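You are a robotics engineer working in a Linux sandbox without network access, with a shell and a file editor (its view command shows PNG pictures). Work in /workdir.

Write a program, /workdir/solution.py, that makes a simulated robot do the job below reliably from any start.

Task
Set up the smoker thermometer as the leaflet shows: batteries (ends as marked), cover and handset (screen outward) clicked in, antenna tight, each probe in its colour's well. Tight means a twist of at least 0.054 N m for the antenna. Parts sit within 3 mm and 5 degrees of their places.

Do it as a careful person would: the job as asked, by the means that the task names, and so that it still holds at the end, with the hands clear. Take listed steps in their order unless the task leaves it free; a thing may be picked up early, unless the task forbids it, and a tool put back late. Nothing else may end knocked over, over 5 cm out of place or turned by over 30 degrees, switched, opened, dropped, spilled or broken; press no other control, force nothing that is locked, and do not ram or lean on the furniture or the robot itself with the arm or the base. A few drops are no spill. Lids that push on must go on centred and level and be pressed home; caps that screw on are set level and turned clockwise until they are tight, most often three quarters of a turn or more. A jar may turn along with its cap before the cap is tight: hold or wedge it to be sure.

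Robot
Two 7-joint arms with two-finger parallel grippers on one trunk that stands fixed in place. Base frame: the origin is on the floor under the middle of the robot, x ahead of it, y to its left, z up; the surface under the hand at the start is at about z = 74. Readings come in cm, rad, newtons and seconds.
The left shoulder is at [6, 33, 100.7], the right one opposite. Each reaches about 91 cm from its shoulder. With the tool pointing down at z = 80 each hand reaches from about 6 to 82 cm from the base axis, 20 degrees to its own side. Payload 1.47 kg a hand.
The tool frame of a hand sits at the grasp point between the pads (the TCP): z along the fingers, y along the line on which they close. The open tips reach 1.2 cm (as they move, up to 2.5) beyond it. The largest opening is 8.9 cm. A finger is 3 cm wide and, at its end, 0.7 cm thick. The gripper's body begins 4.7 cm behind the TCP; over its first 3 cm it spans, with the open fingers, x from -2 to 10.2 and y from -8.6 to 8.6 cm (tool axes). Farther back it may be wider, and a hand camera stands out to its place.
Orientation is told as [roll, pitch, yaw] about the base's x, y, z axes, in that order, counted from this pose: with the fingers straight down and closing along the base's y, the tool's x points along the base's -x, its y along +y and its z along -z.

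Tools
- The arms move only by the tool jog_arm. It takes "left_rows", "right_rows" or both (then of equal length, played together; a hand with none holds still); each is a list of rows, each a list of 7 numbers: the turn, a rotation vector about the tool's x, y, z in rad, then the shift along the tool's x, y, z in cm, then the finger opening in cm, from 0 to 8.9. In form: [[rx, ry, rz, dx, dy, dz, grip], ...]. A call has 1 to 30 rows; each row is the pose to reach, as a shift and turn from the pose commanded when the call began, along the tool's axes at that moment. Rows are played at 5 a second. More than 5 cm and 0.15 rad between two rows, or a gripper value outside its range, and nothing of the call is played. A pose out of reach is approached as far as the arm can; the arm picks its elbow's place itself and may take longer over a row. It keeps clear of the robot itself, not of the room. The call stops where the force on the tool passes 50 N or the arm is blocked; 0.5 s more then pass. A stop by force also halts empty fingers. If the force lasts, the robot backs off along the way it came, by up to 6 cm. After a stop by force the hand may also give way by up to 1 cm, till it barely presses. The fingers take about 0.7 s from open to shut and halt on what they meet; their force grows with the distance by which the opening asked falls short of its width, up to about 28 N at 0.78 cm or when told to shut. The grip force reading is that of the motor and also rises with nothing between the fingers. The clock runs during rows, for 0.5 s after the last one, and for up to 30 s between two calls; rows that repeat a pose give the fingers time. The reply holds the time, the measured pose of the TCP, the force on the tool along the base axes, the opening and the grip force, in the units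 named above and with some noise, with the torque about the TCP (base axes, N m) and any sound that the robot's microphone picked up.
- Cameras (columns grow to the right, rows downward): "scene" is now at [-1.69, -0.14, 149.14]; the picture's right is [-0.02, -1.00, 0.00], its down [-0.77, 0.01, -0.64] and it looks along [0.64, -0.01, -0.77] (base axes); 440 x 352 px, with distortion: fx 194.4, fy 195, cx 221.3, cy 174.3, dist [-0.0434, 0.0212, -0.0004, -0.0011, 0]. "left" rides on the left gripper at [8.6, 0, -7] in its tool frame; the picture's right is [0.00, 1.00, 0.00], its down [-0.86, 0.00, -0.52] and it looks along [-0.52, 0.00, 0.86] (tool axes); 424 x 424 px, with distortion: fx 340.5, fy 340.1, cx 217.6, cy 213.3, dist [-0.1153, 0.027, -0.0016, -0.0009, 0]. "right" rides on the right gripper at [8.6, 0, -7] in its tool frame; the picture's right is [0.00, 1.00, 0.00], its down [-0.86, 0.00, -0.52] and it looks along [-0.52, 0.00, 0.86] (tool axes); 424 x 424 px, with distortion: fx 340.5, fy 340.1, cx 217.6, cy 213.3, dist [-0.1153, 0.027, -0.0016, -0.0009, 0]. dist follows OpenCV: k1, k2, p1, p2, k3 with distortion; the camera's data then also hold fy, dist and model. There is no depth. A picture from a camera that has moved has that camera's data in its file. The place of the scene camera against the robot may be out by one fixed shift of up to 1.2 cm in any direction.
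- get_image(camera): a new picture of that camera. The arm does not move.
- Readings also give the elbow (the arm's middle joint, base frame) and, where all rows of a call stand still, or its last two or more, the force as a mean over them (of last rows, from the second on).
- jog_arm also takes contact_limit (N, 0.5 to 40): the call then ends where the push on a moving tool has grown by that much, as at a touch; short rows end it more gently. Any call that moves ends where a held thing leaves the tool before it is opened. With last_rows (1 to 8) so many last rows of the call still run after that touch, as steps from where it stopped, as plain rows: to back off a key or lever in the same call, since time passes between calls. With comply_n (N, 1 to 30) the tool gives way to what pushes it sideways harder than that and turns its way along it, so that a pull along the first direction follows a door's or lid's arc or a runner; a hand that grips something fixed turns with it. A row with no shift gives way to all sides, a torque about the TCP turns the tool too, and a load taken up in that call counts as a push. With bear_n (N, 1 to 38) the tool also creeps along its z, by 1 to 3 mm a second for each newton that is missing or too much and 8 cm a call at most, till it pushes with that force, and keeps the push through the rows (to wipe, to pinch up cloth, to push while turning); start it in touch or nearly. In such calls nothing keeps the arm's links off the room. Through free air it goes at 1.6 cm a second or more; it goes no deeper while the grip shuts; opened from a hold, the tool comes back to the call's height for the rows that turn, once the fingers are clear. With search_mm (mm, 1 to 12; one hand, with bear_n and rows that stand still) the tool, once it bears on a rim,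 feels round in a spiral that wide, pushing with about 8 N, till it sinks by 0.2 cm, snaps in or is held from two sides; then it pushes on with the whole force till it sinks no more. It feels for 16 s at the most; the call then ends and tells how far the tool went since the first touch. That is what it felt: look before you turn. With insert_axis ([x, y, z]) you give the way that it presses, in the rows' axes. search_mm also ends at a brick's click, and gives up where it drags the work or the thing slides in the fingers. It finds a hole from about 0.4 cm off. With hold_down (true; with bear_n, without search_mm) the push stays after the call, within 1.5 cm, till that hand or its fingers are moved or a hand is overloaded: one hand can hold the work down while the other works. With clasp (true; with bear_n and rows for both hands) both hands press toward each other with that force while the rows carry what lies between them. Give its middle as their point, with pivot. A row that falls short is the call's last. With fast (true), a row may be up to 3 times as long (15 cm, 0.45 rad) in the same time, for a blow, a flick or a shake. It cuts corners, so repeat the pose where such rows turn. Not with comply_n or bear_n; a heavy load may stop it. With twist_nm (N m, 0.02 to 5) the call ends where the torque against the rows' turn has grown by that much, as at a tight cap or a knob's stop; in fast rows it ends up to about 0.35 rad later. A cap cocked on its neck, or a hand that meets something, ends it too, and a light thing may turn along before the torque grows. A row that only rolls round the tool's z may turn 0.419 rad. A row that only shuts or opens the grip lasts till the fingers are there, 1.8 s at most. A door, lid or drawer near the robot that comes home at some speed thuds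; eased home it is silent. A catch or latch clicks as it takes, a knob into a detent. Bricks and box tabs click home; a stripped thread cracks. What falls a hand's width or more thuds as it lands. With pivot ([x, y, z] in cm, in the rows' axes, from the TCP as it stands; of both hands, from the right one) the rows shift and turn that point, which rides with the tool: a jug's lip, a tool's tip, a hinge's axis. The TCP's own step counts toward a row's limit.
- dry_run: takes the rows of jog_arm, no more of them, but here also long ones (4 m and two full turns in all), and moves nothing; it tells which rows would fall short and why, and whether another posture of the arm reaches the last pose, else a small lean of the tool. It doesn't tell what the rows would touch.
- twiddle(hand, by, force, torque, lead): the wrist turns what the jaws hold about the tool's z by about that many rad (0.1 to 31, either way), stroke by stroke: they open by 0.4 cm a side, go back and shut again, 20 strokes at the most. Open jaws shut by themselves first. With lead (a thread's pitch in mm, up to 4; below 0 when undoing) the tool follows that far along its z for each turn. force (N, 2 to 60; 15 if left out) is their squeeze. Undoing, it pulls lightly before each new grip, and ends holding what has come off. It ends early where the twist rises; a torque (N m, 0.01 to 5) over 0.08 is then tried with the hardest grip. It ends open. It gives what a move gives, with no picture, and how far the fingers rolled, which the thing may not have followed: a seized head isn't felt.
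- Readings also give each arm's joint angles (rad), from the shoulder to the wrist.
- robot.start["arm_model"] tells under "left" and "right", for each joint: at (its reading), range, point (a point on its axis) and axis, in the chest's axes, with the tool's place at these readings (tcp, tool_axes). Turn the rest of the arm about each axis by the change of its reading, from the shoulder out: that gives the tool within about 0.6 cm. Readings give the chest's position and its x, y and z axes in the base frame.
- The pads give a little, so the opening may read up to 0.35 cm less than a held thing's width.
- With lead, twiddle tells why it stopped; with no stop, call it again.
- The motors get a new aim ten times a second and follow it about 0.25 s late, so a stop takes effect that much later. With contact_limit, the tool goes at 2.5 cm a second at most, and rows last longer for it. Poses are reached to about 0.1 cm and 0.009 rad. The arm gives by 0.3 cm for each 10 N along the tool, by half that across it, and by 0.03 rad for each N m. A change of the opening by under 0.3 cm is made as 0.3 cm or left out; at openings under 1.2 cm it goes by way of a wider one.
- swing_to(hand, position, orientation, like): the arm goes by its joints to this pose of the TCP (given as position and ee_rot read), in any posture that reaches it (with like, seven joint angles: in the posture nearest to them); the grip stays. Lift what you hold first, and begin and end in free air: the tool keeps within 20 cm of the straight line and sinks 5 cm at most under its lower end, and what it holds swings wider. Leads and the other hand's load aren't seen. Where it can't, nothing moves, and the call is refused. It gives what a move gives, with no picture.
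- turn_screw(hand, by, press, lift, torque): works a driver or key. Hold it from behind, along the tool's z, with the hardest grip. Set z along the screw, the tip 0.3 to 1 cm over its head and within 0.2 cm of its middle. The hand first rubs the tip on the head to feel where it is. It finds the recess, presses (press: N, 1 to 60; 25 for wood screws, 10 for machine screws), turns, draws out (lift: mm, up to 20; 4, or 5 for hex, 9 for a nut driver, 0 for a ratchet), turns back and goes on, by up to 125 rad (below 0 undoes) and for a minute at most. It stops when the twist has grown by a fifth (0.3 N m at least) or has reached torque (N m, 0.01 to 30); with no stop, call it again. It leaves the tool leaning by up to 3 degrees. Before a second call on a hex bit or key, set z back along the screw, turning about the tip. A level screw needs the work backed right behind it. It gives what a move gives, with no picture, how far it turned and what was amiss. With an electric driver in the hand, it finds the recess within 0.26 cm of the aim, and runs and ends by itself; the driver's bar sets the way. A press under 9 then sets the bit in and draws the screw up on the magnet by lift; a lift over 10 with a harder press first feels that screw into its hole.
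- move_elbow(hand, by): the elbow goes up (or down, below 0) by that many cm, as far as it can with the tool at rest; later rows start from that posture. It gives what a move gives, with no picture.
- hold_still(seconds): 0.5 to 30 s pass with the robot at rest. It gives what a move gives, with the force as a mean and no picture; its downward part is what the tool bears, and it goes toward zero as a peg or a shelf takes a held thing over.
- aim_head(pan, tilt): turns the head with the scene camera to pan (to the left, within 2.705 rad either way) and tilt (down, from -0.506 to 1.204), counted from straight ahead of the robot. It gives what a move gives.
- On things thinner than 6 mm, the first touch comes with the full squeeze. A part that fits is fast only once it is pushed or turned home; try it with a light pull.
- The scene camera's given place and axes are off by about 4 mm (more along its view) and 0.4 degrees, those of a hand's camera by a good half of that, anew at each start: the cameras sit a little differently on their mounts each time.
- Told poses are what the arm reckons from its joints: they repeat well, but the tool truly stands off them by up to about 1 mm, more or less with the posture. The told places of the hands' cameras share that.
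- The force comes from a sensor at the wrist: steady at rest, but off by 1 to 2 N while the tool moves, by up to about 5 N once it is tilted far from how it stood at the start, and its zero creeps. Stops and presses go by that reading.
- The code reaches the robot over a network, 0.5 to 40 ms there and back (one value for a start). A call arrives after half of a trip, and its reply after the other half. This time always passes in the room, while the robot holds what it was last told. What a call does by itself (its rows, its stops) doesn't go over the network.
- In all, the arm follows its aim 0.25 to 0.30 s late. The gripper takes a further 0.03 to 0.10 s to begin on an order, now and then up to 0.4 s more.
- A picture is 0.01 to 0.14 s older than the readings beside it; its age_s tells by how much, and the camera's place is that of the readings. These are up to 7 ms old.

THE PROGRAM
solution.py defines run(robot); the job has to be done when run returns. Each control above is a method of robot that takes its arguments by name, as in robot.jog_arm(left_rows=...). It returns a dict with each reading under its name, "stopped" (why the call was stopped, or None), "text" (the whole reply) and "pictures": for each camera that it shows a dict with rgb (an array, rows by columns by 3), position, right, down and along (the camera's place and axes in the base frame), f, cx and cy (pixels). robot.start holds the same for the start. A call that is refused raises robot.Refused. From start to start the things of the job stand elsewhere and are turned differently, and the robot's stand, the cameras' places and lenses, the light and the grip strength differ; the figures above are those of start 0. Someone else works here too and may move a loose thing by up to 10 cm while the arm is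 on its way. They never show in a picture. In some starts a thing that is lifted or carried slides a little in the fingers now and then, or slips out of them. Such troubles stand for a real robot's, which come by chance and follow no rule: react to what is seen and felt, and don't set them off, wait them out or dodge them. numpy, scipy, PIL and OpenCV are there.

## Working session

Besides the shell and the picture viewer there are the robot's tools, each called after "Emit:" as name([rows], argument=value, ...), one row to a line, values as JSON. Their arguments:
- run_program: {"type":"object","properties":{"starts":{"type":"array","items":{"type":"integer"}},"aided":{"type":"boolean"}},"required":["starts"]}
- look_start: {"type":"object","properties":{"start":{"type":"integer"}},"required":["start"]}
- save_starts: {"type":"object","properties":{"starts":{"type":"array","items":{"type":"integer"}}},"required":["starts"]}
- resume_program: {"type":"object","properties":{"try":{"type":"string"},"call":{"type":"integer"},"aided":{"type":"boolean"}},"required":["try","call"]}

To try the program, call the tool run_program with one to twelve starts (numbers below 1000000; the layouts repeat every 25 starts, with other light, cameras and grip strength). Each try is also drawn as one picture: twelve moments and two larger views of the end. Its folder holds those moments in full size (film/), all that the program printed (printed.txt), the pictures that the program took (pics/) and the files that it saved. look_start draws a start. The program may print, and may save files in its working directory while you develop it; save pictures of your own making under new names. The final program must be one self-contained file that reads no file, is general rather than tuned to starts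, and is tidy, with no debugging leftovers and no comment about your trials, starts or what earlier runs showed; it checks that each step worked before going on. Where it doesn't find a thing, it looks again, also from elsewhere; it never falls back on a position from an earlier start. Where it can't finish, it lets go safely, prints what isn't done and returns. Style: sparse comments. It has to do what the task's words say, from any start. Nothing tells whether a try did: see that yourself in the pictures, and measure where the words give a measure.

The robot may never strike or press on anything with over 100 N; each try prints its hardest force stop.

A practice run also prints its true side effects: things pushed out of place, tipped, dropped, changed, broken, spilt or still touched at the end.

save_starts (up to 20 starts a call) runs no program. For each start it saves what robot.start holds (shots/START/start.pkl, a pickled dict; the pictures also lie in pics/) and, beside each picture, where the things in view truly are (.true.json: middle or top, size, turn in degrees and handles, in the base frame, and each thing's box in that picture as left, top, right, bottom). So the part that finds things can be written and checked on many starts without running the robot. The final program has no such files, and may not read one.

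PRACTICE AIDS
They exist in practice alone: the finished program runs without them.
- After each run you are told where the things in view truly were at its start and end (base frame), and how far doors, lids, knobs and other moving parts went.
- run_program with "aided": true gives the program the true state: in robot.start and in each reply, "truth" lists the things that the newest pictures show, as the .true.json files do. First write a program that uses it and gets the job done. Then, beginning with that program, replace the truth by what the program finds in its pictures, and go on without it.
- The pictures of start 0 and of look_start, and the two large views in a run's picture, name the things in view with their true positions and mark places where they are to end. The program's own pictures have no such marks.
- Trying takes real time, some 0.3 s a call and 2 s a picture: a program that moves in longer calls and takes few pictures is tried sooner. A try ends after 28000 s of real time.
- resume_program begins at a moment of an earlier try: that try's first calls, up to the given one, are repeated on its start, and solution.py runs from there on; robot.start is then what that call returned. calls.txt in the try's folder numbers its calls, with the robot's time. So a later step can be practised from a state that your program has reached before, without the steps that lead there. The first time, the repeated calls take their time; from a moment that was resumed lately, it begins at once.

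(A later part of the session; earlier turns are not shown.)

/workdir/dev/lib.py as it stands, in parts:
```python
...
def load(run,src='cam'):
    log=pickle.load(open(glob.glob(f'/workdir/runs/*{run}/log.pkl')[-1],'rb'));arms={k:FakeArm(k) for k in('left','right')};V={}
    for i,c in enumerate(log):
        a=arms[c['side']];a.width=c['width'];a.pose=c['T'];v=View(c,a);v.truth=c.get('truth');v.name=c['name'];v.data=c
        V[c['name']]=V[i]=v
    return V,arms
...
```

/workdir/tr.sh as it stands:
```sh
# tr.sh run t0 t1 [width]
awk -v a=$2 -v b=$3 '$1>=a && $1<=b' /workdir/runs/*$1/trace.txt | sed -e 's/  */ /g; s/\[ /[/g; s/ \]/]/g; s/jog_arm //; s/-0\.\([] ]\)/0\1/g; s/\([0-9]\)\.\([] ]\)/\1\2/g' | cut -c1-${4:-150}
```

```bash
cd /workdir && grep -h "<seated" runs/028_*/trace.txt | sed 's/  */ /g' | awk '{$1="";print}' | sort | cut -c1-110; grep -n "install handset" runs/028_*/trace.txt
```

```text
 <seated False battery [0.79 0.13 0.01 0.15 0.15]
 <seated False battery [0.85 0.04 0.01 0.15 0.15]
 <seated False battery [0.85 0.09 0.01 0.15 0.15]
 <seated False green probe [0.03 0.06 0.01 0. ]
 <seated False handset [0.96 0.05 0.01 0.4 0.17 0.29 0.29]
 <seated False handset [0.96 0.21 0. 0.4 0.17 0.29 0.29]
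 <seated False handset [0.97 0.13 0.01 0.4 0.12 0.12 0.12]
 <seated False handset [1. 0.11 0.01 0.4 0.14 0.14 0.14]
 <seated True antenna [0.89 0.03 0.02 0. ]
 <seated True antenna [0.97 0.16 0.04 0. ]
 <seated True antenna [0.98 0.06 0.01 0. ]
 <seated True antenna [0.98 0.07 0.03 0. ]
 <seated True antenna [1. 0.07 0.01 0. ]
 <seated True antenna [1. 0.11 0.02 0. ]
 <seated True antenna [1. 0.14 0.02 0. ]
 <seated True battery [0.78 0.14 0.01 0.14 0.15]
 <seated True battery [0.81 0.12 0.01 0.13 0.15]
 <seated True battery [0.82 0.14 0.01 0.14 0.15]
 <seated True battery [0.83 0.04 0.01 0.14 0.15]
 <seated True battery [0.84 0.16 0.02 0.15 0.15]
 <seated True battery [0.85 0.18 0.02 0.14 0.15]
 <seated True battery [0.85 0.19 0.01 0.14 0.15]
 <seated True battery [0.86 0.09 0. 0.14 0.15]
 <seated True battery [0.86 0.12 0.01 0.14 0.15]
 <seated True battery [0.87 0.08 0.01 0.14 0.15]
 <seated True battery [0.92 0.07 0.02 0.15 0.15]
 <seated True battery [0.93 0.06 0.02 0.15 0.15]
 <seated True battery [0.93 0.1 0.01 0.14 0.15]
 <seated True battery [0.94 0.07 0.02 0.13 0.15]
 <seated True battery [0.96 0.05 0.02 0.14 0.15]
 <seated True battery [0.97 0.05 0.01 0.14 0.15]
 <seated True battery [0.97 0.09 0.01 0.13 0.15]
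 <seated True battery [0.98 0.04 0.02 0.13 0.15]
 <seated True battery [0.98 0.05 0.02 0.13 0.15]
 <seated True battery [0.98 0.06 0.02 0.14 0.15]
 <seated True battery [1. 0.11 0.01 0.12 0.15]
 <seated True blue probe [0.47 0.19 0.02 0. ]
 <seated True blue probe [0.5 0.15 0.02 0. ]
 <seated True blue probe [0.52 0.09 0.01 0. ]
 <seated True blue probe [0.53 0.25 0.02 0. ]
 <seated True blue probe [0.56 0.1 0.01 0. ]
 <seated True blue probe [0.57 0.07 0.04 0. ]
 <seated True blue probe [0.67 0.08 0.03 0. ]
 <seated True cover [0.81 0.14 0.03 0. ]
 <seated True cover [0.84 0.06 0.01 0. ]
 <seated True cover [0.86 0.04 0. 0. ]
 <seated True cover [0.86 0.05 0.01 0. ]
 <seated True cover [0.88 0.05 0. 0. ]
 <seated True cover [0.88 0.05 0.01 0. ]
 <seated True cover [0.9 0.05 0.01 0. ]
 <seated True green probe [0.6 0.04 0.04 0. ]
 <seated True green probe [0.61 0.07 0.02 0. ]
 <seated True green probe [0.61 0.07 0.02 0. ]
 <seated True green probe [0.62 0.08 0.03 0. ]
 <seated True green probe [0.63 0.08 0.02 0. ]
 <seated True green probe [0.72 0.08 0.01 0. ]
 <seated True handset [0.96 0.09 0.02 0.15 0.15 0.15 0.15]
 <seated True handset [0.99 0.03 0.01 0.26 0.4 0.4 0.4 ]
 <seated True handset [1. 0.07 0.01 0.15 0.15 0.15 0.15]
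 <seated True red probe [0.61 0.11 0.01 0. ]
 <seated True red probe [0.62 0.12 0.01 0. ]
 <seated True red probe [0.62 0.13 0.03 0. ]
 <seated True red probe [0.62 0.16 0.02 0. ]
 <seated True red probe [0.65 0.08 0.02 0. ]
 <seated True red probe [0.69 0.14 0.04 0. ]
 <seated True red probe [0.73 0.11 0.01 0. ]
 <seated True yellow probe [0.55 0.18 0.04 0. ]
 <seated True yellow probe [0.58 0.06 0. 0. ]
 <seated True yellow probe [0.64 0.12 0.01 0. ]
 <seated True yellow probe [0.65 0.04 0.02 0. ]
 <seated True yellow probe [0.67 0.13 0.02 0. ]
 <seated True yellow probe [0.72 0.08 0.01 0. ]
 <seated True yellow probe [0.72 0.1 0.01 0. ]
runs/028_start0/trace.txt:646: 585.1 >install handset
runs/028_start0/trace.txt:937: 774.2 >install handset
runs/028_start0/trace.txt:978: 800.5 >install handset
runs/028_start0/trace.txt:1019: 825.2 >install handset
runs/028_start13/trace.txt:665: 623.6 >install handset
runs/028_start2/trace.txt:656: 607.5 >install handset
runs/028_start3/trace.txt:628: 556.7 >install handset
runs/028_start3/trace.txt:824: 704.0 >install handset
runs/028_start3/trace.txt:1166: 928.5 >install handset
runs/028_start3/trace.txt:1291:1020.6 >install handset
runs/028_start5/trace.txt:624: 568.5 >install handset
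runs/028_start5/trace.txt:639: 575.1 >install handset
runs/028_start5/trace.txt:703: 637.1 >install handset
runs/028_start5/trace.txt:772: 696.0 >install handset
runs/028_start7/trace.txt:653: 568.2 >install handset
runs/028_start7/trace.txt:742: 638.7 >install handset
```

```bash
cd /workdir && sh tr.sh 028_start5 568 700 170 | head -150
```

```text
 568.5 . r 4 p[68.42 -15.48 93.22] w2.48 F[0.8 -0.4 -0.9] 
 568.5 >install handset
 568.5 >bring handset
 568.5 >pick handset
 568.5 <plan_pick Choice(9.0 right T([63.08 -27.02 77.09] x[0.99 0.11 -0.01] z[-0.01 0 -1]) open 8.9) 
 568.5 >hover right T([63.08 -27.02 77.09] x[0.99 0.11 -0.01] z[-0.01 0 -1])
 571.5 . swing_to r p[68.45 -15.45 98.18] w2.48 F[0.4 -0.7 -0.4] 
 574.2 . swing_to r p[63.18 -26.95 88.08] w2.48 F[0.6 -0.3 -0.5] 
 575.1 . swing_to r p[63.15 -26.95 83.09] w2.48 F[0.5 -0.6 -0.2] 
 575.1 picture 45 right
 575.1 >confirm handset view45
 575.1 !confirm Trouble('the handset is not where it was')
 575.1 !pick Trouble('the handset is not where it was')
 575.1 !bring Trouble('the handset is not where it was')
 575.1 !install Trouble('the handset is not where it was')
 575.1 >recover handset the handset is not where it was
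 575.1 >install handset
 575.1 >find handset
 576.2 . swing_to r p[63.1 -27 88.11] w2.44 F[0.6 -0.5 -0.1] 
 580.3 . swing_to r p[61.21 -27.16 105.35] w2.48 F[0.8 0 -1] 
 581.9 . r 1 p[61.2 -27.14 105.36] w8.83 F[0.7 0 -1.1] 
 581.9 picture 46 right
 581.9 >inspect handset [63.11 -27.08 76]
 583.2 . swing_to r p[63.91 -27.28 93.35] w8.83 F[1 -0.4 -1] 
 583.2 picture 47 right
 589.0 . swing_to r p[63.27 -35.12 91.43] w8.83 F[0.8 -0.7 -0.5] 
 589.0 picture 48 right
 589.0 <inspect True T([63.03 -27.04 76.09] x[-0.01 0 1] z[0.11 -0.99 0])
 589.0 <find None T([63.03 -27.04 76.09] x[-0.01 0 1] z[0.11 -0.99 0])
 589.0 >bring handset
 589.0 >pick handset
 589.0 <plan_pick Choice(9.7 right T([62.69 -27.08 77.38] x[0.97 0.11 0.21] z[0.21 0.02 -0.98]) open 8.9) 
 589.0 >hover right T([62.69 -27.08 77.38] x[0.97 0.11 0.21] z[0.21 0.02 -0.98])
 593.3 . swing_to r p[61.35 -27.19 88.17] w8.83 F[0.7 -0.9 0] 
 594.2 . swing_to r p[61.46 -27.2 83.23] w8.83 F[1 -0.7 -0.1] 
 594.2 picture 49 right
 594.2 >confirm handset view49
 594.2 <confirm None T([63.04 -27.05 76.1] x[0 0 1] z[0.12 -0.99 0])
 594.2 >close_in right T([62.71 -27.08 77.39] x[0.97 0.11 0.21] z[0.21 0.02 -0.98])
 596.0 . r 4 p[61.95 -27.19 80.8] w8.83 F[0.5 -0.4 0.2] 
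 597.8 . r 6 3.5 p[62.45 -27.12 78.6] w8.83 F[0.6 -0.5 0.5] 
 599.7 . r 7 3 p[62.75 -27.01 77.39] w8.83 F[0.5 -0.6 0.1] 
 599.7 <close_in True 
 599.7 >take right handset grasp T([62.71 -27.08 77.39] x[0.97 0.11 0.21] z[0.21 0.02 -0.98])
 601.4 . r 1 p[62.76 -27.01 77.42] w7.80 F[0.4 -0.7 2.5] 
 606.3 . r 22 14 p[62.74 -27.05 88.34] w7.80 F[0.7 -0.5 -1] 
 606.3 >insert right
 606.3 >line_up right
 606.3 <insert False 
 606.3 >hand_over right
 606.3 <plan_handover [grasp,T([41.29 -1.03 88.78] x[-0.95 -0.03 0.31] z[-0.22 0.78 -0.59])] 
 612.0 . swing_to r p[41.25 -1 88.81] w7.80 F[0.8 -1.7 -1.1] 
 612.0 picture 50 right
 612.0 <held_pose T([0.01 0 1.32] x[0.21 0 -0.98] z[0 1 0]) was T([0.01 0 1.32] x[0.21 0 -0.98] z[0 1 0]) info [0 0 0 0.95 0.95 95]
 613.4 . l 1 p[30 40.97 108.7] w7.75 F[-0.4 0.3 -0.4] 
 616.1 . swing_to l p[43.51 8.37 95.17] w7.75 F[0.1 -0.9 1.3] 
 616.1 picture 51 left
 616.1 >close_in left T([41.96 3.02 91.03] x[0.07 -0.61 0.79] z[-0.21 -0.78 -0.58])
 617.7 . l 5 p[42.69 5.75 93.1] w7.75 F[0.4 -1.1 1.2] 
 619.4 . l 6 3.5 p[42.21 3.93 91.73] w7.75 F[0.2 -1.1 1.2] 
 621.2 . l 6 3 p[41.97 3.06 91.05] w7.75 F[0.4 -0.9 1.4] 
 621.2 <close_in True 
 621.2 >take left handset grasp T([41.96 3.02 91.03] x[0.07 -0.61 0.79] z[-0.21 -0.78 -0.58])
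 622.6 . l 1 p[42.01 3.09 91.03] w5.59 F[1.1 -0.7 1.3] 
 623.4 . r 1 p[41.24 -1.02 88.79] w7.80 F[0.1 -1.5 -0.7] 
 625.3 . r 7 p[41.46 -5.33 92.41] w7.88 F[-6 30.3 -19.4] 
 625.3 <hand_over True 
 625.3 <height 7.53 
 625.3 >insert left
 625.3 >line_up left
 626.4 . swing_to r p[43.13 -7.45 93.66] w7.85 F[1.5 -2.1 -0.5] stopped (left hand): the held thing left the tool; the commanded pose is now the measured one 
 631.1 . swing_to r p[30.01 -40.95 113.67] w7.88 F[0.6 -0.4 -0.9] 
 632.0 . swing_to r p[30.09 -40.95 108.76] w7.88 F[0.9 -0.3 -1.1] 
 636.0 . swing_to l p[60.83 -11.2 94.91] w0.00 F[-0.2 0.5 -0.2] 
 636.0 !line_up Slipped('the handset slipped')
 636.0 !insert Slipped('the handset slipped')
 636.0 !bring Slipped('the handset slipped')
 636.0 !install Slipped('the handset slipped')
 636.0 >recover handset the handset slipped
 637.1 . l 1 p[60.8 -11.23 94.97] w3.00 F[-0.5 0.6 -0.4] 
 637.1 >install handset
 637.1 >find handset
 638.4 . swing_to l p[54.72 -11.44 104.61] w3.00 F[-0.4 0.5 -0.5] 
 639.8 . l 1 p[54.71 -11.52 104.62] w8.88 F[-0.3 0.7 -0.3] 
 639.8 picture 52 left
 641.2 . swing_to l p[43.69 -3.76 104.61] w8.88 F[-0.3 0.9 -0.2] 
 641.2 picture 53 left
 643.7 . swing_to l p[29.98 40.92 108.75] w8.88 F[-0.3 0.4 -0.3] 
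 646.4 . swing_to r p[70.2 -19.32 104.89] w7.88 F[0.9 -1 0.4] 
 647.4 . r 1 p[70.19 -19.21 104.89] w8.83 F[0.8 -1 0.9] heard: thud
 647.4 picture 54 right
 647.4 >inspect handset [75.76 -29.67 76]
 648.7 . swing_to r p[70.55 -29.56 92.65] w8.83 F[1 -1 1.2] 
 648.7 picture 55 right
 652.4 . swing_to r p[71.62 -22.81 91.41] w8.83 F[0.3 -0.4 -0.1] 
 652.4 picture 56 right
 652.4 <inspect True T([74.93 -29.36 76.01] x[0.03 0 -1] z[0.93 -0.36 0.03])
 652.4 <find None T([74.93 -29.36 76.01] x[0.03 0 -1] z[0.93 -0.36 0.03])
 652.4 >bring handset
 652.4 >pick handset
 652.4 <plan_pick Choice(9.2 right T([75.62 -29.65 77.59] x[0.93 -0.36 0.03] z[0.03 0 -1]) open 7.8) 
 654.2 . r 1 p[71.61 -22.82 91.4] w7.75 F[0.4 -0.3 0] 
 654.2 >hover right T([75.62 -29.65 77.59] x[0.93 -0.36 0.03] z[0.03 0 -1])
 657.5 . swing_to r p[75.38 -29.65 88.62] w7.75 F[0.8 -0.6 -0.1] 
 659.1 . swing_to r p[75.45 -29.65 83.61] w7.75 F[0.6 -0.7 -0.1] 
 659.1 picture 57 right
 659.1 >confirm handset view57
 659.1 <confirm None T([74.95 -29.33 76.1] x[0 0 -1] z[0.93 -0.36 0])
 659.1 >close_in right T([75.69 -29.62 77.66] x[0.93 -0.36 0] z[0 0 -1])
 660.9 . r 4 p[75.66 -29.65 81.21] w7.75 F[0.5 -0.8 -0.3] 
 662.6 . r 6 3.5 p[75.74 -29.61 78.87] w7.75 F[0.8 -0.3 -0.1] 
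 664.6 . r 7 3 p[75.72 -29.57 77.67] w7.75 F[0.9 -0.6 -0.2] 
 664.6 <close_in True 
 664.6 >take right handset grasp T([75.69 -29.62 77.66] x[0.93 -0.36 0] z[0 0 -1])
 666.8 . r 1 p[75.72 -29.58 77.69] w5.59 F[0.4 -0.5 1.6] 
 671.7 . r 22 14 p[75.69 -29.57 88.57] w5.59 F[0.7 -0.8 -1] 
 671.7 >insert right
 671.7 >line_up right
 671.7 <insert False 
 671.7 >hand_over right
 671.7 <plan_handover [grasp,T([41.17 -0.55 89.67] x[0.21 0.69 0.69] z[0 0.71 -0.71])] 
 673.8 . swing_to r p[73.66 -29.81 93.32] w5.59 F[0.2 -0.8 -0.7] 
 678.0 . swing_to r p[41.17 -0.53 89.71] w5.59 F[0.8 -1.6 -0.4] 
 678.0 picture 58 right
 678.0 <held_pose T([-0.81 0 1.57] x[0 0 1] z[1 0 0]) was T([-0.81 0 1.57] x[0 0 1] z[1 0 0]) info [0 0 0 0.96 0.96 87]
 679.4 . l 1 p[30.02 40.91 108.76] w4.04 F[-0.2 0.5 -0.2] 
 681.3 . swing_to l p[41.45 8.21 96.24] w4.04 F[0.1 -0.8 1.3] 
 681.3 picture 59 left
 681.3 >close_in left T([41.48 3.31 91.28] x[1 0 0] z[0 -0.71 -0.71])
 682.9 . l 5 p[41.43 5.81 93.7] w4.04 F[0.2 -0.7 1.2] 
 684.6 . l 6 3.5 p[41.52 4.13 92.16] w4.04 F[0.3 -0.5 1.2] 
 686.5 . l 7 3 p[41.47 3.36 91.31] w4.04 F[0.2 -0.7 1.1] 
 686.5 <close_in True 
 686.5 >take left handset grasp T([41.48 3.31 91.28] x[1 0 0] z[0 -0.71 -0.71])
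 687.7 . l 1 p[41.48 3.36 91.31] w1.80 F[0.1 -0.6 1.3] 
 688.4 . r 1 p[41.16 -0.55 89.68] w5.59 F[1 -1.6 -0.5] 
 690.3 . r 7 p[41.14 -6.17 95.28] w5.64 F[1.3 -1.5 -0.4] stopped in row 7 (left hand): the held thing left the tool; the commanded pose is now the measured one 
 690.3 <hand_over True 
 690.3 <height 6.07 
 690.3 >insert left
 690.3 >line_up left
 692.5 . swing_to r p[29.96 -40.95 108.79] w5.64 F[1 -0.1 -0.5] 
 694.8 . swing_to l p[61.11 -10.7 90.28] w0.00 F[-0.1 0.3 0.3] 
 694.8 !line_up Slipped('the handset slipped')
 694.8 !insert Slipped('the handset slipped')
 694.8 !bring Slipped('the handset slipped')
 694.8 !install Slipped('the handset slipped')
 694.8 >recover handset the handset slipped
 696.0 . l 1 p[61.09 -10.75 90.3] w3.00 F[0 0.4 0.3] 
 696.0 >install handset
```

```bash
cd /workdir && for s in 3 7 2 13; do echo == $s; sh tr.sh 028_start$s 556 700 200 | awk '/install handset/{f=1} f' | grep -v "^ *[0-9.]* \. " | grep -E "picture|held_pose|plan_|take|let_go|press|!|insert" | head -16; done
```

```text
== 3
 556.7 <plan_pick Choice(6.7 right T([54.24 -24.93 77.68] x[-0.9 0.44 0] z[0 0 -1]) open 7.8) 
 562.6 picture 46 right
 569.1 >take right handset grasp T([54.26 -24.96 77.66] x[-0.9 0.44 0] z[0 0 -1])
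 572.5 >insert right
 572.5 <insert False 
 572.5 <plan_handover [grasp,T([41 -1.14 89.14] x[0 -0.71 -0.71] z[0 0.71 -0.71])] 
 578.2 picture 47 right
 578.2 <held_pose T([0 0 1.61] x[0 0 -1] z[-1 0 0]) was T([0 0 1.61] x[0 0 -1] z[-1 0 0]) info [0 0 0 0.98 0.98 88]
 582.1 picture 48 left
 587.5 >take left handset grasp T([41.04 3.11 91.07] x[-0.02 -0.7 0.72] z[-0.01 -0.72 -0.7])
 591.9 >insert left
 598.1 picture 49 left
 598.1 <held_pose T([-0.01 0 4.54] x[1 0 0] z[0 0 -1]) was T([-0.01 0 4.38] x[1 0 0] z[0 0 -1]) info [0.16 0 0 0.95 0.74 67]
 630.5 picture 50 left
 630.5 <held_pose T([-0.01 0 4.54] x[1 0 0] z[0 0 -1]) was T([-0.01 0 4.54] x[1 0 0] z[0 0 -1]) info [0 0 0 0.96 0.96 67]
 638.0 <insert True 
== 7
 568.2 <plan_pick Choice(7.6 right T([55.9 -27.79 77.12] x[0.29 0.96 0.01] z[0.02 0.01 -1]) open 8.9) 
 572.5 picture 47 right
 579.1 >take right handset grasp T([55.86 -27.8 77.11] x[0.29 0.96 0] z[0 0 -1])
 582.4 >insert right
 582.4 <insert False 
 582.4 <plan_handover [grasp,T([41.74 -0.74 87.94] x[0 0 1] z[-0.71 0.71 0])] 
 589.5 picture 48 right
 589.5 <held_pose T([0.06 0 1.05] x[0 0 -1] z[0 1 0]) was T([0.06 0 1.05] x[0 0 -1] z[0 1 0]) info [0 0 0 0.9 0.9 96]
 593.7 picture 49 left
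 599.1 >take left handset grasp T([44.09 3.11 88.08] x[0.71 -0.71 0.01] z[-0.71 -0.71 -0.01])
 603.7 >insert left
 613.4 picture 50 left
 613.4 <held_pose T([0.06 0 4.34] x[1 0 0] z[0 0 -1]) was T([0.06 0 4.34] x[1 0 0] z[0 0 -1]) info [0 0 0 0.31 0.31 65]
 621.1 <insert True 
 621.1 >press left 28 0.18
 629.2 <press False 
== 2
 607.5 <plan_pick Choice(8.4 right T([63.2 -36.26 77.47] x[-0.95 -0.32 0] z[0 -0.01 -1]) open 7.8) 
 615.7 picture 48 right
 622.5 >take right handset grasp T([63.2 -36.17 77.66] x[-0.95 -0.32 0] z[0 0 -1])
 629.2 >insert right
 629.2 <insert False 
 629.2 <plan_handover [grasp,T([41 -1.77 88.1] x[0 0.54 0.84] z[0 0.84 -0.54])] 
 640.1 picture 49 right
 640.1 <held_pose T([0.74 0 1.63] x[0 0 -1] z[1 0 0]) was T([0.88 0 1.54] x[0 0 -1] z[1 0 0]) info [0.16 0 0 0.94 0.71 93]
 644.4 picture 50 left
 649.9 >take left handset grasp T([41 2.6 90.98] x[-0.01 -0.53 0.84] z[0 -0.85 -0.53])
 654.6 >insert left
 665.3 picture 51 left
 665.3 <held_pose T([-1.35 0 4.01] x[0.91 0 0.41] z[0.41 0 -0.91]) was T([-1.26 0 4.05] x[0.91 0 0.41] z[0.41 0 -0.91]) info [0 -0.1 0 0.98 0.84 56]
 673.0 <insert True 
 673.0 >press left 28 0.28
 679.9 <press True 
== 13
 623.6 <plan_pick Choice(1.2 right T([55.04 -20.28 83.46] x[-0.54 0.84 0] z[0.01 0.01 -1]) open 7.8) 
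 626.5 picture 52 right
 633.3 >take right handset grasp T([55.05 -20.26 83.46] x[-0.54 0.84 0] z[0 0 -1])
 636.8 >insert right
 640.9 picture 53 right
 640.9 <held_pose T([-0.04 0 4.4] x[-1 0 0] z[0 0 -1]) was T([-0.04 0 4.4] x[-1 0 0] z[0 0 -1]) info [0 0 0 0.94 0.94 66]
 650.7 <insert True 
 650.7 >press right 28 0.43
 656.4 <press True 
 656.4 >let_go right 1.00
 662.6 picture 54 right
 664.4 picture 55 right
 666.4 picture 56 right
 668.4 picture 57 right
 674.0 picture 58 right
 680.5 picture 59 right
```

```bash
cd /workdir && cat dev/ml.py | head -20; rm -f v/a.png; python dev/ml.py 4 0.7 028_start3:47,48,49 028_start7:48,49,50 028_start2:49,50
```

```text
"""montage of logged pictures: ml.py cols scale run:name,name ..."""
import sys,pickle,glob,cv2,numpy as np
sys.path.insert(0,'/workdir/dev')
from cam0 import save
ims=[]
for a in sys.argv[3:]:
    r,_,names=a.partition(':')
    for f in sorted(glob.glob(f'/workdir/runs/*{r}/log.pkl')):
        for i,c in enumerate(pickle.load(open(f,'rb'))):
            if not names or c['name'] in names.split(',') or str(i) in names.split(','):
                m=cv2.resize(np.asarray(c['rgb']),None,fx=float(sys.argv[2]),fy=float(sys.argv[2]),interpolation=cv2.INTER_AREA if float(sys.argv[2])<1 else cv2.INTER_CUBIC).copy()
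                cv2.putText(m,'%s %d %s'%(f.split('/')[-2][9:],i,c['name']),(3,12),0,.45,(0,255,255),1);ims.append(m)
save(ims,int(sys.argv[1]))
```

View /workdir/v/a.png

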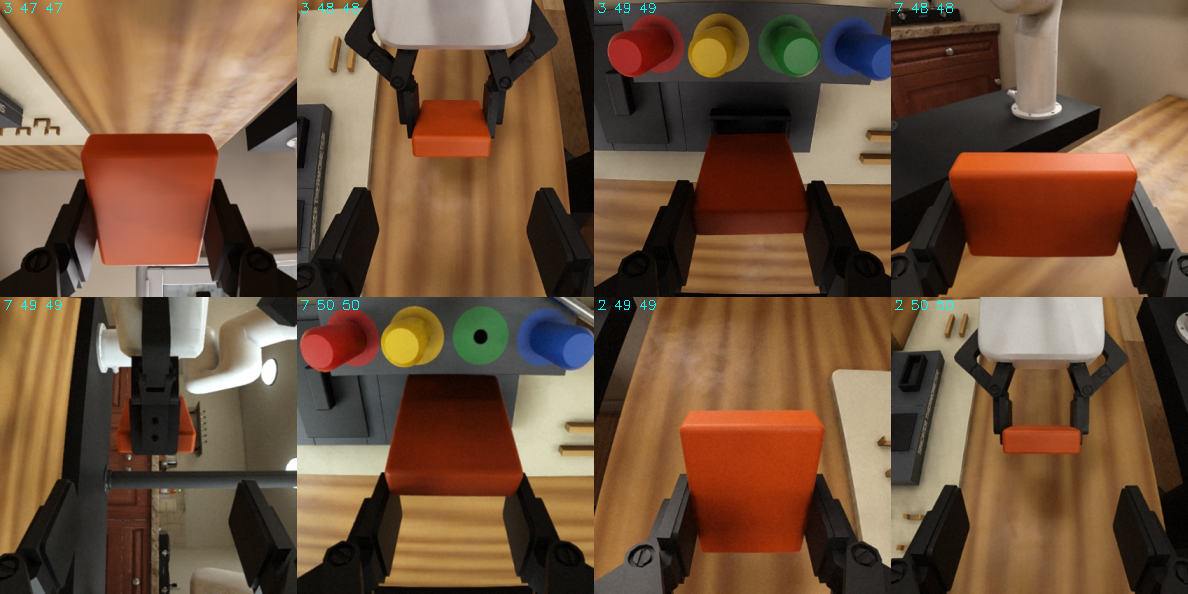

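```bash
cd /workdir && sh tr.sh 028_start7 440 570 170 | awk '/install green/{f=1} /install blue/{f=0} f' | cut -c1-150 | tail -42; grep -n "seated.*handset" -B6 runs/028_start{0,2,13}/trace.txt | grep -E "picture|seated" | cut -c1-150
```

```text
 514.8 . r 2 p[68.13 -8.64 100.96] w1.48 F[-0.2 -0.5 -0.6] 
 514.8 >line_up right
 515.8 . r 2 p[68.48 -8.68 100.74] w1.48 F[-0.2 0 -0.3] 
 515.8 picture 44 right
 515.8 <refit_dock None T([64.19 -0.55 75.2] x[1 0.01 0] z[0 0.01 1])
 515.8 <held_pose T([-4.26 0 12.1] x[-0.92 0 -0.4] z[0.4 0 -0.92]) was T([-4.26 0 12.1] x[-0.92 0 -0.4] z[0.4 0 -0.92]) info [0 0 0 0.54 0.54 11]
 515.8 <line_up T([68.54 -8.65 89.74] x[-0.01 0.92 0.4] z[0 0.4 -0.92]) 
 516.7 . r 1 p[68.48 -8.66 100.74] w1.48 F[-0.3 -0.1 -0.4] 
 517.9 . r 5 3.5 p[68.56 -8.63 100.5] w1.48 F[-0.3 -0.1 0.5] stopped in row 4 (right hand): the force on the tool changed by as much as was asked; the
 519.0 . r 4 3.5 p[68.57 -8.64 100.5] w1.48 F[-0.4 0 1] stopped in row 3 (right hand): the force on the tool changed by as much as was asked; the comm
 519.0 <height 10.76 
 519.0 <height 10.76 
 519.0 <height 10.76 
 519.0 <height 10.76 
 520.0 . r 2 p[68.48 -8.65 101.02] w1.48 F[-0.4 -0.4 -0.1] 
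 521.0 . r 2 p[68.55 -9.44 100.99] w1.48 F[-0.3 0 -0.6] 
 522.5 . r 5 3.5 p[68.54 -9.41 99.02] w1.48 F[-0.3 -0.3 -0.2] 
 523.5 . r 2 p[68.55 -9.32 99.01] w1.48 F[-0.4 -0.1 -0.2] 
 525.7 . r 8 2.5 p[68.54 -9.34 97.62] w1.48 F[-0.3 -0.1 -0.4] 
 526.8 . r 16 3.5 p[68.57 -9.33 97.2] w1.48 F[0 -0.1 0.3] stopped in row 3 (right hand): the force on the tool changed by as much as was asked; the co
 527.9 . r 15 3.5 p[68.57 -9.33 97.2] w1.48 F[-0.1 -0.2 0.1] stopped in row 3 (right hand): the force on the tool changed by as much as was asked; the
 527.9 <height 7.46 
 527.9 <height 7.46 
 527.9 >press right 5 7.46
 529.1 . r 3 p[68.53 -9.37 97.19] w1.48 F[-0.2 -0.6 3.4] 
 530.2 . r 3 p[68.53 -9.39 97.15] w1.48 F[-0.1 -0.5 4.4] 
 531.2 . r 2 p[68.54 -9.38 97.16] w1.48 F[0.1 0.2 0.7] 
 531.2 <press False 
 531.2 <height 7.42 
 531.2 <insert True 
 531.2 <height 7.42 
 531.2 <bring right 
 531.2 <height 7.42 
 531.2 <height 7.42 
 531.2 >press right 6 7.42
 532.4 . r 3 p[68.55 -9.4 97.15] w1.48 F[-0.9 -0.8 3.7] 
 533.6 . r 3 p[68.42 -9.51 97.11] w1.48 F[0 -0.5 6.1] 
 534.6 . r 2 p[68.46 -9.5 97.12] w1.48 F[0 0.2 2.5] 
 534.6 <press False 
 534.6 >let_go right 1.00
 535.5 . r 1 p[68.43 -9.52 97.06] w2.44 F[-0.2 0 0] 
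 536.9 . r 4 p[68.41 -11.34 101.14] w2.44 F[-0.2 0.1 -0.6] 
runs/028_start0/trace.txt-1146- 926.7  picture 80 right
runs/028_start0/trace.txt-1148- 928.6  picture 81 right
runs/028_start0/trace.txt:1151: 928.6 <seated True handset [0.96 0.09 0.02 0.15 0.15 0.15 0.15]
runs/028_start2/trace.txt-782- 735.5  picture 64 right
runs/028_start2/trace.txt-784- 737.3  picture 65 right
runs/028_start2/trace.txt:787: 737.3 <seated True handset [1.   0.07 0.01 0.15 0.15 0.15 0.15]
runs/028_start13/trace.txt-761- 706.4  picture 66 right
runs/028_start13/trace.txt-763- 709.0  picture 67 right
runs/028_start13/trace.txt:766: 709.0 <seated True handset [0.99 0.03 0.01 0.26 0.4  0.4  0.4 ]
```

```bash
cd /workdir && sh tr.sh 028_start7 440 515 170 | awk '/install green/{f=1} f' | cut -c1-150 | grep -v "height" | head -50; rm -f v/a.png; python dev/ml.py 3 0.9 028_start7:42,43,44 028_start13:66,67 028_start3:60
```

```text
 474.8 >install green probe
 474.8 >bring green probe
 474.8 >pick green probe
 474.8 <plan_pick Choice(3.3 right T([68.59 -17.28 87.61] x[0.34 0.93 0.14] z[0.05 0.13 -0.99]) open 2.7) 
 474.8 >hover right T([68.59 -17.28 87.61] x[0.34 0.93 0.14] z[0.05 0.13 -0.99])
 476.1 . swing_to r p[68.27 -18 93.63] w2.44 F[-0.5 -0.2 0.1] 
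 476.1 picture 41 right
 476.1 >confirm green probe view41
 476.1 <confirm None T([68.72 -17.14 75.65] x[1 0 0] z[0 0 1])
 477.6 . r 1 p[68.28 -18.03 93.6] w2.76 F[-0.6 -0.1 -0.3] 
 477.6 >close_in right T([68.58 -17.43 87.73] x[0.34 0.93 0.14] z[0.05 0.13 -0.99])
 479.0 . r 4 p[68.39 -17.85 91.21] w2.76 F[-0.4 -0.3 -0.2] 
 480.8 . r 6 3.5 p[68.51 -17.6 88.93] w2.76 F[-0.3 -0.3 -0.3] 
 482.8 . r 7 3 p[68.58 -17.41 87.66] w2.76 F[-0.3 -0.1 -0.2] 
 482.8 <close_in True 
 482.8 >take right green probe grasp T([68.58 -17.43 87.73] x[0.34 0.93 0.14] z[0.05 0.13 -0.99])
 483.7 . r 1 p[68.58 -17.41 87.65] w1.48 F[-0.5 -0.1 0] 
 488.5 . r 21 14 p[68.59 -17.42 98.18] w1.48 F[-0.2 -0.1 -0.3] 
 488.5 >insert right
 488.5 >line_up right
 489.8 . swing_to r p[66.48 -8.72 104.96] w1.48 F[-0.3 -0.1 -0.5] 
 491.4 . swing_to r p[68.46 -7.97 100.1] w1.48 F[-0.4 0 0] 
 491.4 picture 42 right
 491.4 <refit_dock None T([64.14 -0.56 75.2] x[1 0.01 0] z[0 0.01 1])
 491.4 <held_pose T([-4.26 0 12.1] x[-0.92 0 -0.4] z[0.4 0 -0.92]) was T([-1.35 0 11.94] x[-0.99 0 -0.14] z[0.14 0 -0.99]) info [0.92 0 -0.28 0.92 0.2
 493.6 . swing_to r p[68.46 -8.66 100.78] w1.48 F[-0.4 -0.1 -0.1] 
 493.6 picture 43 right
 493.6 <refit_dock None T([64.14 -0.55 75.2] x[1 0.01 0] z[0 0.01 1])
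 493.6 <held_pose T([-4.26 0 12.1] x[-0.92 0 -0.4] z[0.4 0 -0.92]) was T([-4.26 0 12.1] x[-0.92 0 -0.4] z[0.4 0 -0.92]) info [0 0 0 0.52 0.52 11]
 493.6 <line_up T([68.49 -8.65 89.74] x[-0.01 0.92 0.4] z[0 0.4 -0.92]) 
 494.5 . r 1 p[68.46 -8.66 100.79] w1.48 F[-0.5 -0.2 -0.2] 
 495.7 . r 5 3.5 p[68.48 -8.65 100.49] w1.48 F[-0.2 -0.3 0.2] stopped in row 3 (right hand): the force on the tool changed by as much as was asked; th
 496.8 . r 4 3.5 p[68.49 -8.65 100.49] w1.48 F[-0.4 -0.1 0.3] stopped in row 3 (right hand): the force on the tool changed by as much as was asked; th
 497.8 . r 2 p[68.47 -8.68 100.97] w1.48 F[-0.3 -0.3 -0.2] 
 498.6 . r 1 p[68.52 -8.99 100.93] w1.48 F[-0.3 -0.2 -0.3] 
 499.9 . r 5 3.5 p[68.54 -9 100.47] w1.48 F[-0.3 -0.4 0.5] stopped in row 4 (right hand): the force on the tool changed by as much as was asked; the c
 501.0 . r 4 3.5 p[68.47 -9.04 100.46] w1.48 F[-0.2 -0.4 -0.1] stopped in row 3 (right hand): the force on the tool changed by as much as was asked; t
 502.0 . r 2 p[68.45 -9.04 100.93] w1.48 F[-0.3 -0.3 -0.4] 
 502.9 . r 2 p[68.45 -8.27 100.9] w1.48 F[-0.2 -0.1 -0.3] 
 504.2 . r 5 3.5 p[68.45 -8.26 100.49] w1.48 F[-0.5 -0.2 0.4] stopped in row 4 (right hand): the force on the tool changed by as much as was asked; th
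 505.4 . r 4 3.5 p[68.45 -8.29 100.49] w1.48 F[-0.4 -0.3 -0.3] stopped in row 3 (right hand): the force on the tool changed by as much as was asked; t
 506.3 . r 2 p[68.46 -8.26 100.93] w1.48 F[-0.1 0 -0.4] 
 507.1 . r 1 p[68.82 -8.63 100.99] w1.48 F[-0.6 0 0.2] 
 508.4 . r 5 3.5 p[68.85 -8.65 100.49] w1.48 F[-0.3 -0.1 0.3] stopped in row 4 (right hand): the force on the tool changed by as much as was asked; th
 509.5 . r 4 3.5 p[68.88 -8.64 100.49] w1.48 F[-0.4 -0.1 0.5] stopped in row 3 (right hand): the force on the tool changed by as much as was asked; th
 510.5 . r 2 p[68.86 -8.66 100.95] w1.48 F[-0.1 0 -0.3] 
 511.5 . r 2 p[68.08 -8.58 101.03] w1.48 F[-0.3 -0.1 -0.4] 
 512.7 . r 5 3.5 p[68.11 -8.63 100.51] w1.48 F[-0.4 -0.3 0.2] stopped in row 4 (right hand): the force on the tool changed by as much as was asked; th
 513.8 . r 4 3.5 p[68.09 -8.64 100.5] w1.48 F[-0.3 -0.3 0.3] stopped in row 3 (right hand): the force on the tool changed by as much as was asked; the
 514.8 . r 2 p[68.13 -8.64 100.96] w1.48 F[-0.2 -0.5 -0.6] 
```

View /workdir/v/a.png

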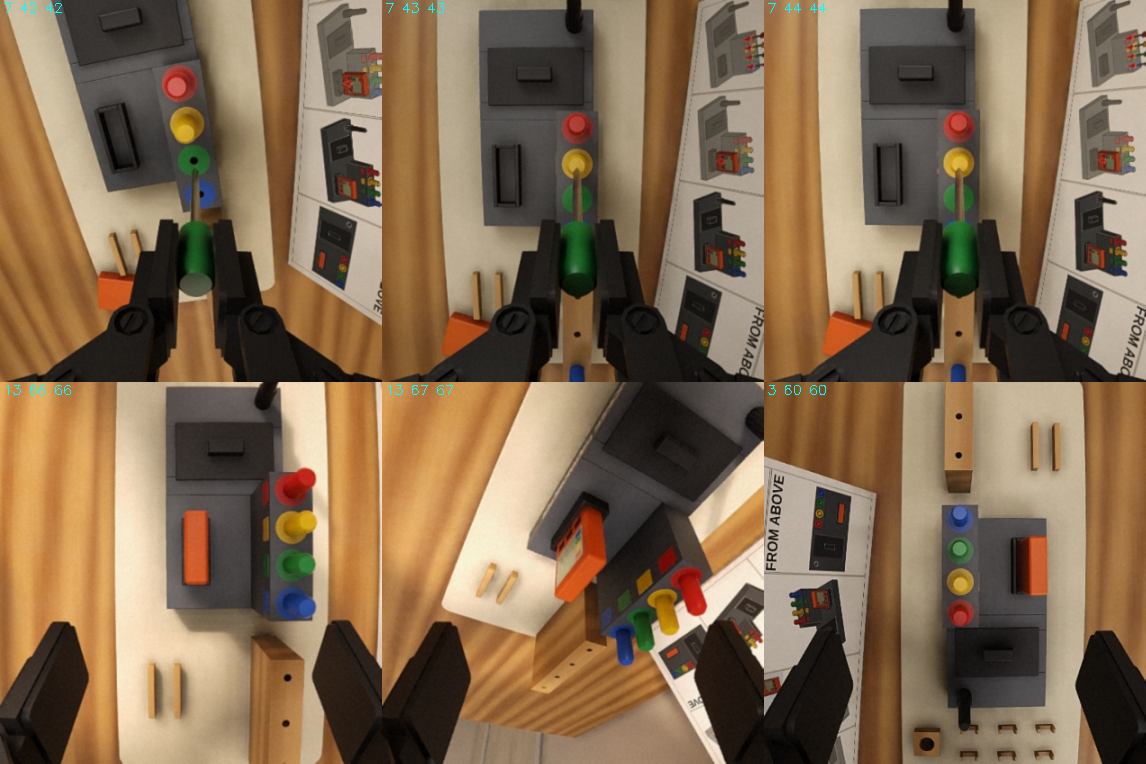

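```bash
cd /workdir && cat dev/hd.py; cd dev; python hd.py 028 2>&1 | cut -c1-170 | awk 'NR<70'
```

```text
import sys;sys.path.insert(0,'/workdir/dev')
from lib import *
MID={'battery':0,'cover':.3,'antenna':3.9,'handset':0}
for f in sorted(glob.glob(f'/workdir/runs/{sys.argv[1]}*/log.pkl')):
    L=pickle.load(open(f,'rb'));out=[];last=None
    for n,c in enumerate(L):
        for k,(nm,pl,held,side) in enumerate(c['parts']):
            if side==c['side']:
                P=c['T']@held;mid=apply(P,MID.get(nm,6.05)*Z)
                ts=[t for t in c['truth'] or [] if t['name']==('battery cover' if nm=='cover' else nm) and np.linalg.norm(t['centre']-mid)<2]
                if k!=last: out.append('\n  '+nm[:4]);last=k
                if ts: e=(np.array(ts[0]['centre'])-mid)@c['T'][:3,:3];out.append(' %d(%.0f %.0f %.0f)'%(n,*(e*100)))
                else: out.append(' %d?'%n)
    print(f.split('/')[-2],''.join(out).replace('\n','|'))
028_start0 |  batt 25(5 4 -5)|  batt 27(-2 3 8)|  batt 29(8 -3 -15)|  cove 35(10 4 5)|  ante 37(10 -4 7)|  red  40(-4 1 2)|  yell 42(-9 3 -3)|  gree 44(-2 4 3)|  blue 46(
028_start13 |  batt 28(-0 -3 -14)|  batt 30(-4 6 -3)|  batt 32(-6 -2 -5)|  cove 40(5 2 6)|  ante 42(-8 -11 3)|  red  45(-4 4 -5)|  yell 47(3 3 -6)|  gree 49(-0 2 17)|  bl
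028_start2 |  batt 24(8 5 -1)|  batt 26(26 -1 -9)|  batt 32(-6 1 1)|  cove 36(10 -3 -1)|  ante 38(3 -11 -0)|  red  41(9 1 16)|  yell 43(9 -2 -1)|  gree 45(1 2 22)|  blue 
028_start3 |  batt 25(-6 5 2)|  batt 27(9 4 10)|  batt 29(3 4 -5)|  cove 33(-1 -3 2)|  ante 35(1 -0 -0) 36(-7 5 6)|  red  39(8 8 7)|  yell 41(-1 10 -12)|  gree 43(1 11 -7
028_start5 |  batt 25(-4 8 -4)|  batt 27(-7 8 0)|  batt 29(10 -7 -3)|  cove 33(-29 -0 19)|  ante 35(-13 1 1)|  red  38(-2 5 -1)|  yell 40(9 -4 3)|  gree 42(7 2 8)|  blue 
028_start7 |  batt 24(8 -1 -5)|  batt 26(7 3 15)|  batt 29(7 -9 -5)|  cove 33(5 4 57)|  ante 35(1 -5 -1)|  red  38(-1 -6 2)|  yell 40(3 -7 1)|  gree 42(18 3 6) 43(153 -5 
```

```bash
cd /workdir/dev; python hd.py 028 2>&1 | sed 's/|  /|/g' | cut -c100-420; grep -h "<held_pose" ../runs/028*/trace.txt | sed 's/.*info//' | sed 's/  */ /g' | tr '\n' ' '; python - <<'E'
import pickle
L=pickle.load(open('/workdir/runs/028_start7/log.pkl','rb'))
for n in (41,42,43,44): print([t for t in L[n]['truth'] if 'green' in t['name']])
E
```

```text
 40(-4 1 2)|yell 42(-9 3 -3)|gree 44(-2 4 3)|blue 46(-15 1 3)|hand 48(-10 4 2) 50(-28 4 40) 51(-33 0 -8) 52(4 2 -15) 65(6 -7 1) 67(2 -8 -12)
|red  45(-4 4 -5)|yell 47(3 3 -6)|gree 49(-0 2 17)|blue 51(12 -1 13)|hand 53(-0 0 1)
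ed  41(9 1 16)|yell 43(9 -2 -1)|gree 45(1 2 22)|blue 47(-1 3 25)|hand 49(-4 -3 -0) 51(1 -0 -12)
 5 6)|red  39(8 8 7)|yell 41(-1 10 -12)|gree 43(1 11 -7)|blue 45(-4 5 4)|hand 47(5 -6 -3) 49(6 -7 7) 50(1 -2 -2) 66(1 3 -10) 71(5 -9 -0) 72(7 2 -8) 73(7 -7 3) 77(-1 -7 3) 93(1 -2 -1) 94(2 -4 -6)
red  38(-2 5 -1)|yell 40(9 -4 3)|gree 42(7 2 8)|blue 44(5 2 1)|hand 50(-6 3 7) 58(3 -1 8)
 38(-1 -6 2)|yell 40(3 -7 1)|gree 42(18 3 6) 43(153 -5 -49) 44(158 1 -52)|blue 46(-3 -5 6)|hand 48(10 1 6) 50? 54(14 -2 -9) 56(-6 -5 9) 57(-0 -5 -9)
 [ 0. 0. 0. 0.78 0.78 19. ]  [ 0. 0. 0. 0.75 0.75 19. ]  [ 0. 0. 0. 0.76 0.76 19. ]  [ 0. 0. 0. 0.92 0.92 96. ]  [ 0. 0. 0. 0.94 0.94 10. ]  [ 0.12 0. 0. 0.56 0.43 14. ]  [ 0. 0. 0. 0.85 0.85 14. ]  [ 0.12 0. 0. 0.65 0.53 14. ]  [ 0. 0. 0. 0.86 0.86 14. ]  [-0.08 0. 0. 0.95 0.81 90. ]  [ 0.28 0. 0. 0.77 0.45 61. ]  [ 0. -0.35 0. 0.85 0.52 62. ]  [ 0. 0. 0. 0.92 0.92 62. ]  [ 0. 0. 0. 0.9 0.9 54. ]  [-0.12 0. 0. 0.95 0.7 68. ]  [-0.12 0. 0. 0.83 0.64 18. ]  [ 0. 0. 0. 0.9 0.9 14. ]  [ 0. 0. 0. 0.77 0.77 16. ]  [ 0. 0. 0. 0.97 0.97 97. ]  [0. 0. 0. 0.94 0.94 9. ]  [ 0. 0. 0. 0.45 0.45 11. ]  [ 0. 0. 0. 0.53 0.53 11. ]  [ 0. 0. 0. 0.62 0.62 14. ]  [ 0.08 0. 0. 0.97 0.81 14. ]  [ 0. 0. 0. 0.94 0.94 66. ]  [ 0. 0. 0. 0.69 0.69 18. ]  [ 0. 0. 0. 0.73 0.73 18. ]  [ 0. 0. 0. 0.96 0.96 20. ]  [ 0. 0. 0. 0.95 0.95 68. ]  [ 0. 0. 0. 0.98 0.98 11. ]  [ 0.12 0. 0. 0.56 0.45 14. ]  [-0.12 0. 0. 0.92 0.65 13. ]  [ 0. 0. 0. 0.78 0.78 13. ]  [ 0.12 0. 0. 0.96 0.58 13. ]  [ 0.16 0. 0. 0.94 0.71 93. ]  [ 0. -0.1 0. 0.98 0.84 56. ]  [ 0. 0. 0. 0.74 0.74 16. ]  [ 0.16 0. 0. 0.76 0.48 16. ]  [ 0. 0. 0. 0.86 0.86 20. ]  [ 0. 0. 0. 0.97 0.97 102. ]  [ 0. 0. 0. 0.91 0.91 10. ]  [ 0. 0. 0. 0.94 0.94 10. ]  [ 0. 0. 0. 0.6 0.6 10. ]  [0. 0. 0. 0.94 0.94 9. ]  [ 0. 0. 0. 0.75 0.75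 10. ]  [ 0. 0. 0. 0.98 0.98 11. ]  [ 0. 0. 0. 0.98 0.98 88. ]  [ 0.16 0. 0. 0.95 0.74 67. ]  [ 0. 0. 0. 0.96 0.96 67. ]  [ 0. 0. 0. 0.95 0.95 67. ]  [ 0. 0. 0. 0.96 0.96 66. ]  [-0.12 0. 0. 0.98 0.85 67. ]  [ 0. 0. 0. 0.97 0.97 67. ]  [ 0. 0. 0. 0.96 0.96 67. ]  [ 0. 0. 0. 0.97 0.98 67. ]  [ 0. 0. 0. 0.97 0.98 67. ]  [ 0. 0. 0. 0.71 0.71 18. ]  [ 0. 0. 0. 0.82 0.82 20. ]  [ 0.08 0. 0. 0.77 0.66 17. ]  [ 0. 0. 0. 0.65 0.65 100. ]  [-0.12 0. 0. 0.9 0.6 10. ]  [ 0. 0. 0. 0.45 0.45 11. ]  [ 0. 0. 0. 0.9 0.9 14. ]  [ 0. 0. 0. 0.61 0.61 14. ]  [ 0. 0. 0. 0.84 0.84 14. ]  [ 0. 0. 0. 0.95 0.95 95. ]  [ 0. 0. 0. 0.96 0.96 87. ]  [ 0. 0. 0. 0.8 0.81 18. ]  [ 0.12 0. 0. 0.79 0.69 16. ]  [ 0. 0. 0. 0.78 0.78 14. ]  [ 0.56 0. 0. 0.94 0.44 102. ]  [ 0. 0. 0. 0.9 0.9 10. ]  [ 0. 0. 0. 0.43 0.44 11. ]  [-0.08 0. 0. 0.81 0.71 11. ]  [ 0.92 0. -0.28 0.92 0.23 11. ]  [ 0. 0. 0. 0.52 0.52 11. ]  [ 0. 0. 0. 0.54 0.54 11. ]  [ 0. 0. 0. 0.97 0.97 12. ]  [ 0. 0. 0. 0.9 0.9 96. ]  [ 0. 0. 0. 0.31 0.31 65. ]  [ 0.08 0. 0. 0.96 0.85 84. ]  [ 0. 0. 0. 0.93 0.93 66. ]  [ 0. -0.15 0. 0.97 0.73 67. ] [{'name': 'green probe', 'centre': [68.7, -17.0, 81.6], 'size': [1.5, 1.5, 12.1], 'yaw': -90.0, 'tilt': 0, 'foot_top_z': [75.6, 87.7]}]
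[{'name': 'green probe', 'centre': [68.6, -7.5, 94.1], 'size': [1.5, 1.5, 12.1], 'yaw': -80.0, 'tilt': 0, 'foot_top_z': [88.0, 100.1]}]
[{'name': 'green probe', 'centre': [68.4, -6.5, 95.1], 'size': [1.5, 1.5, 12.1], 'yaw': -69.0, 'tilt': 16, 'foot_top_z': [89.0, 101.2]}]
[{'name': 'green probe', 'centre': [68.5, -6.5, 95.1], 'size': [1.5, 1.5, 12.1], 'yaw': -69.0, 'tilt': 16, 'foot_top_z': [89.0, 101.2]}]
```

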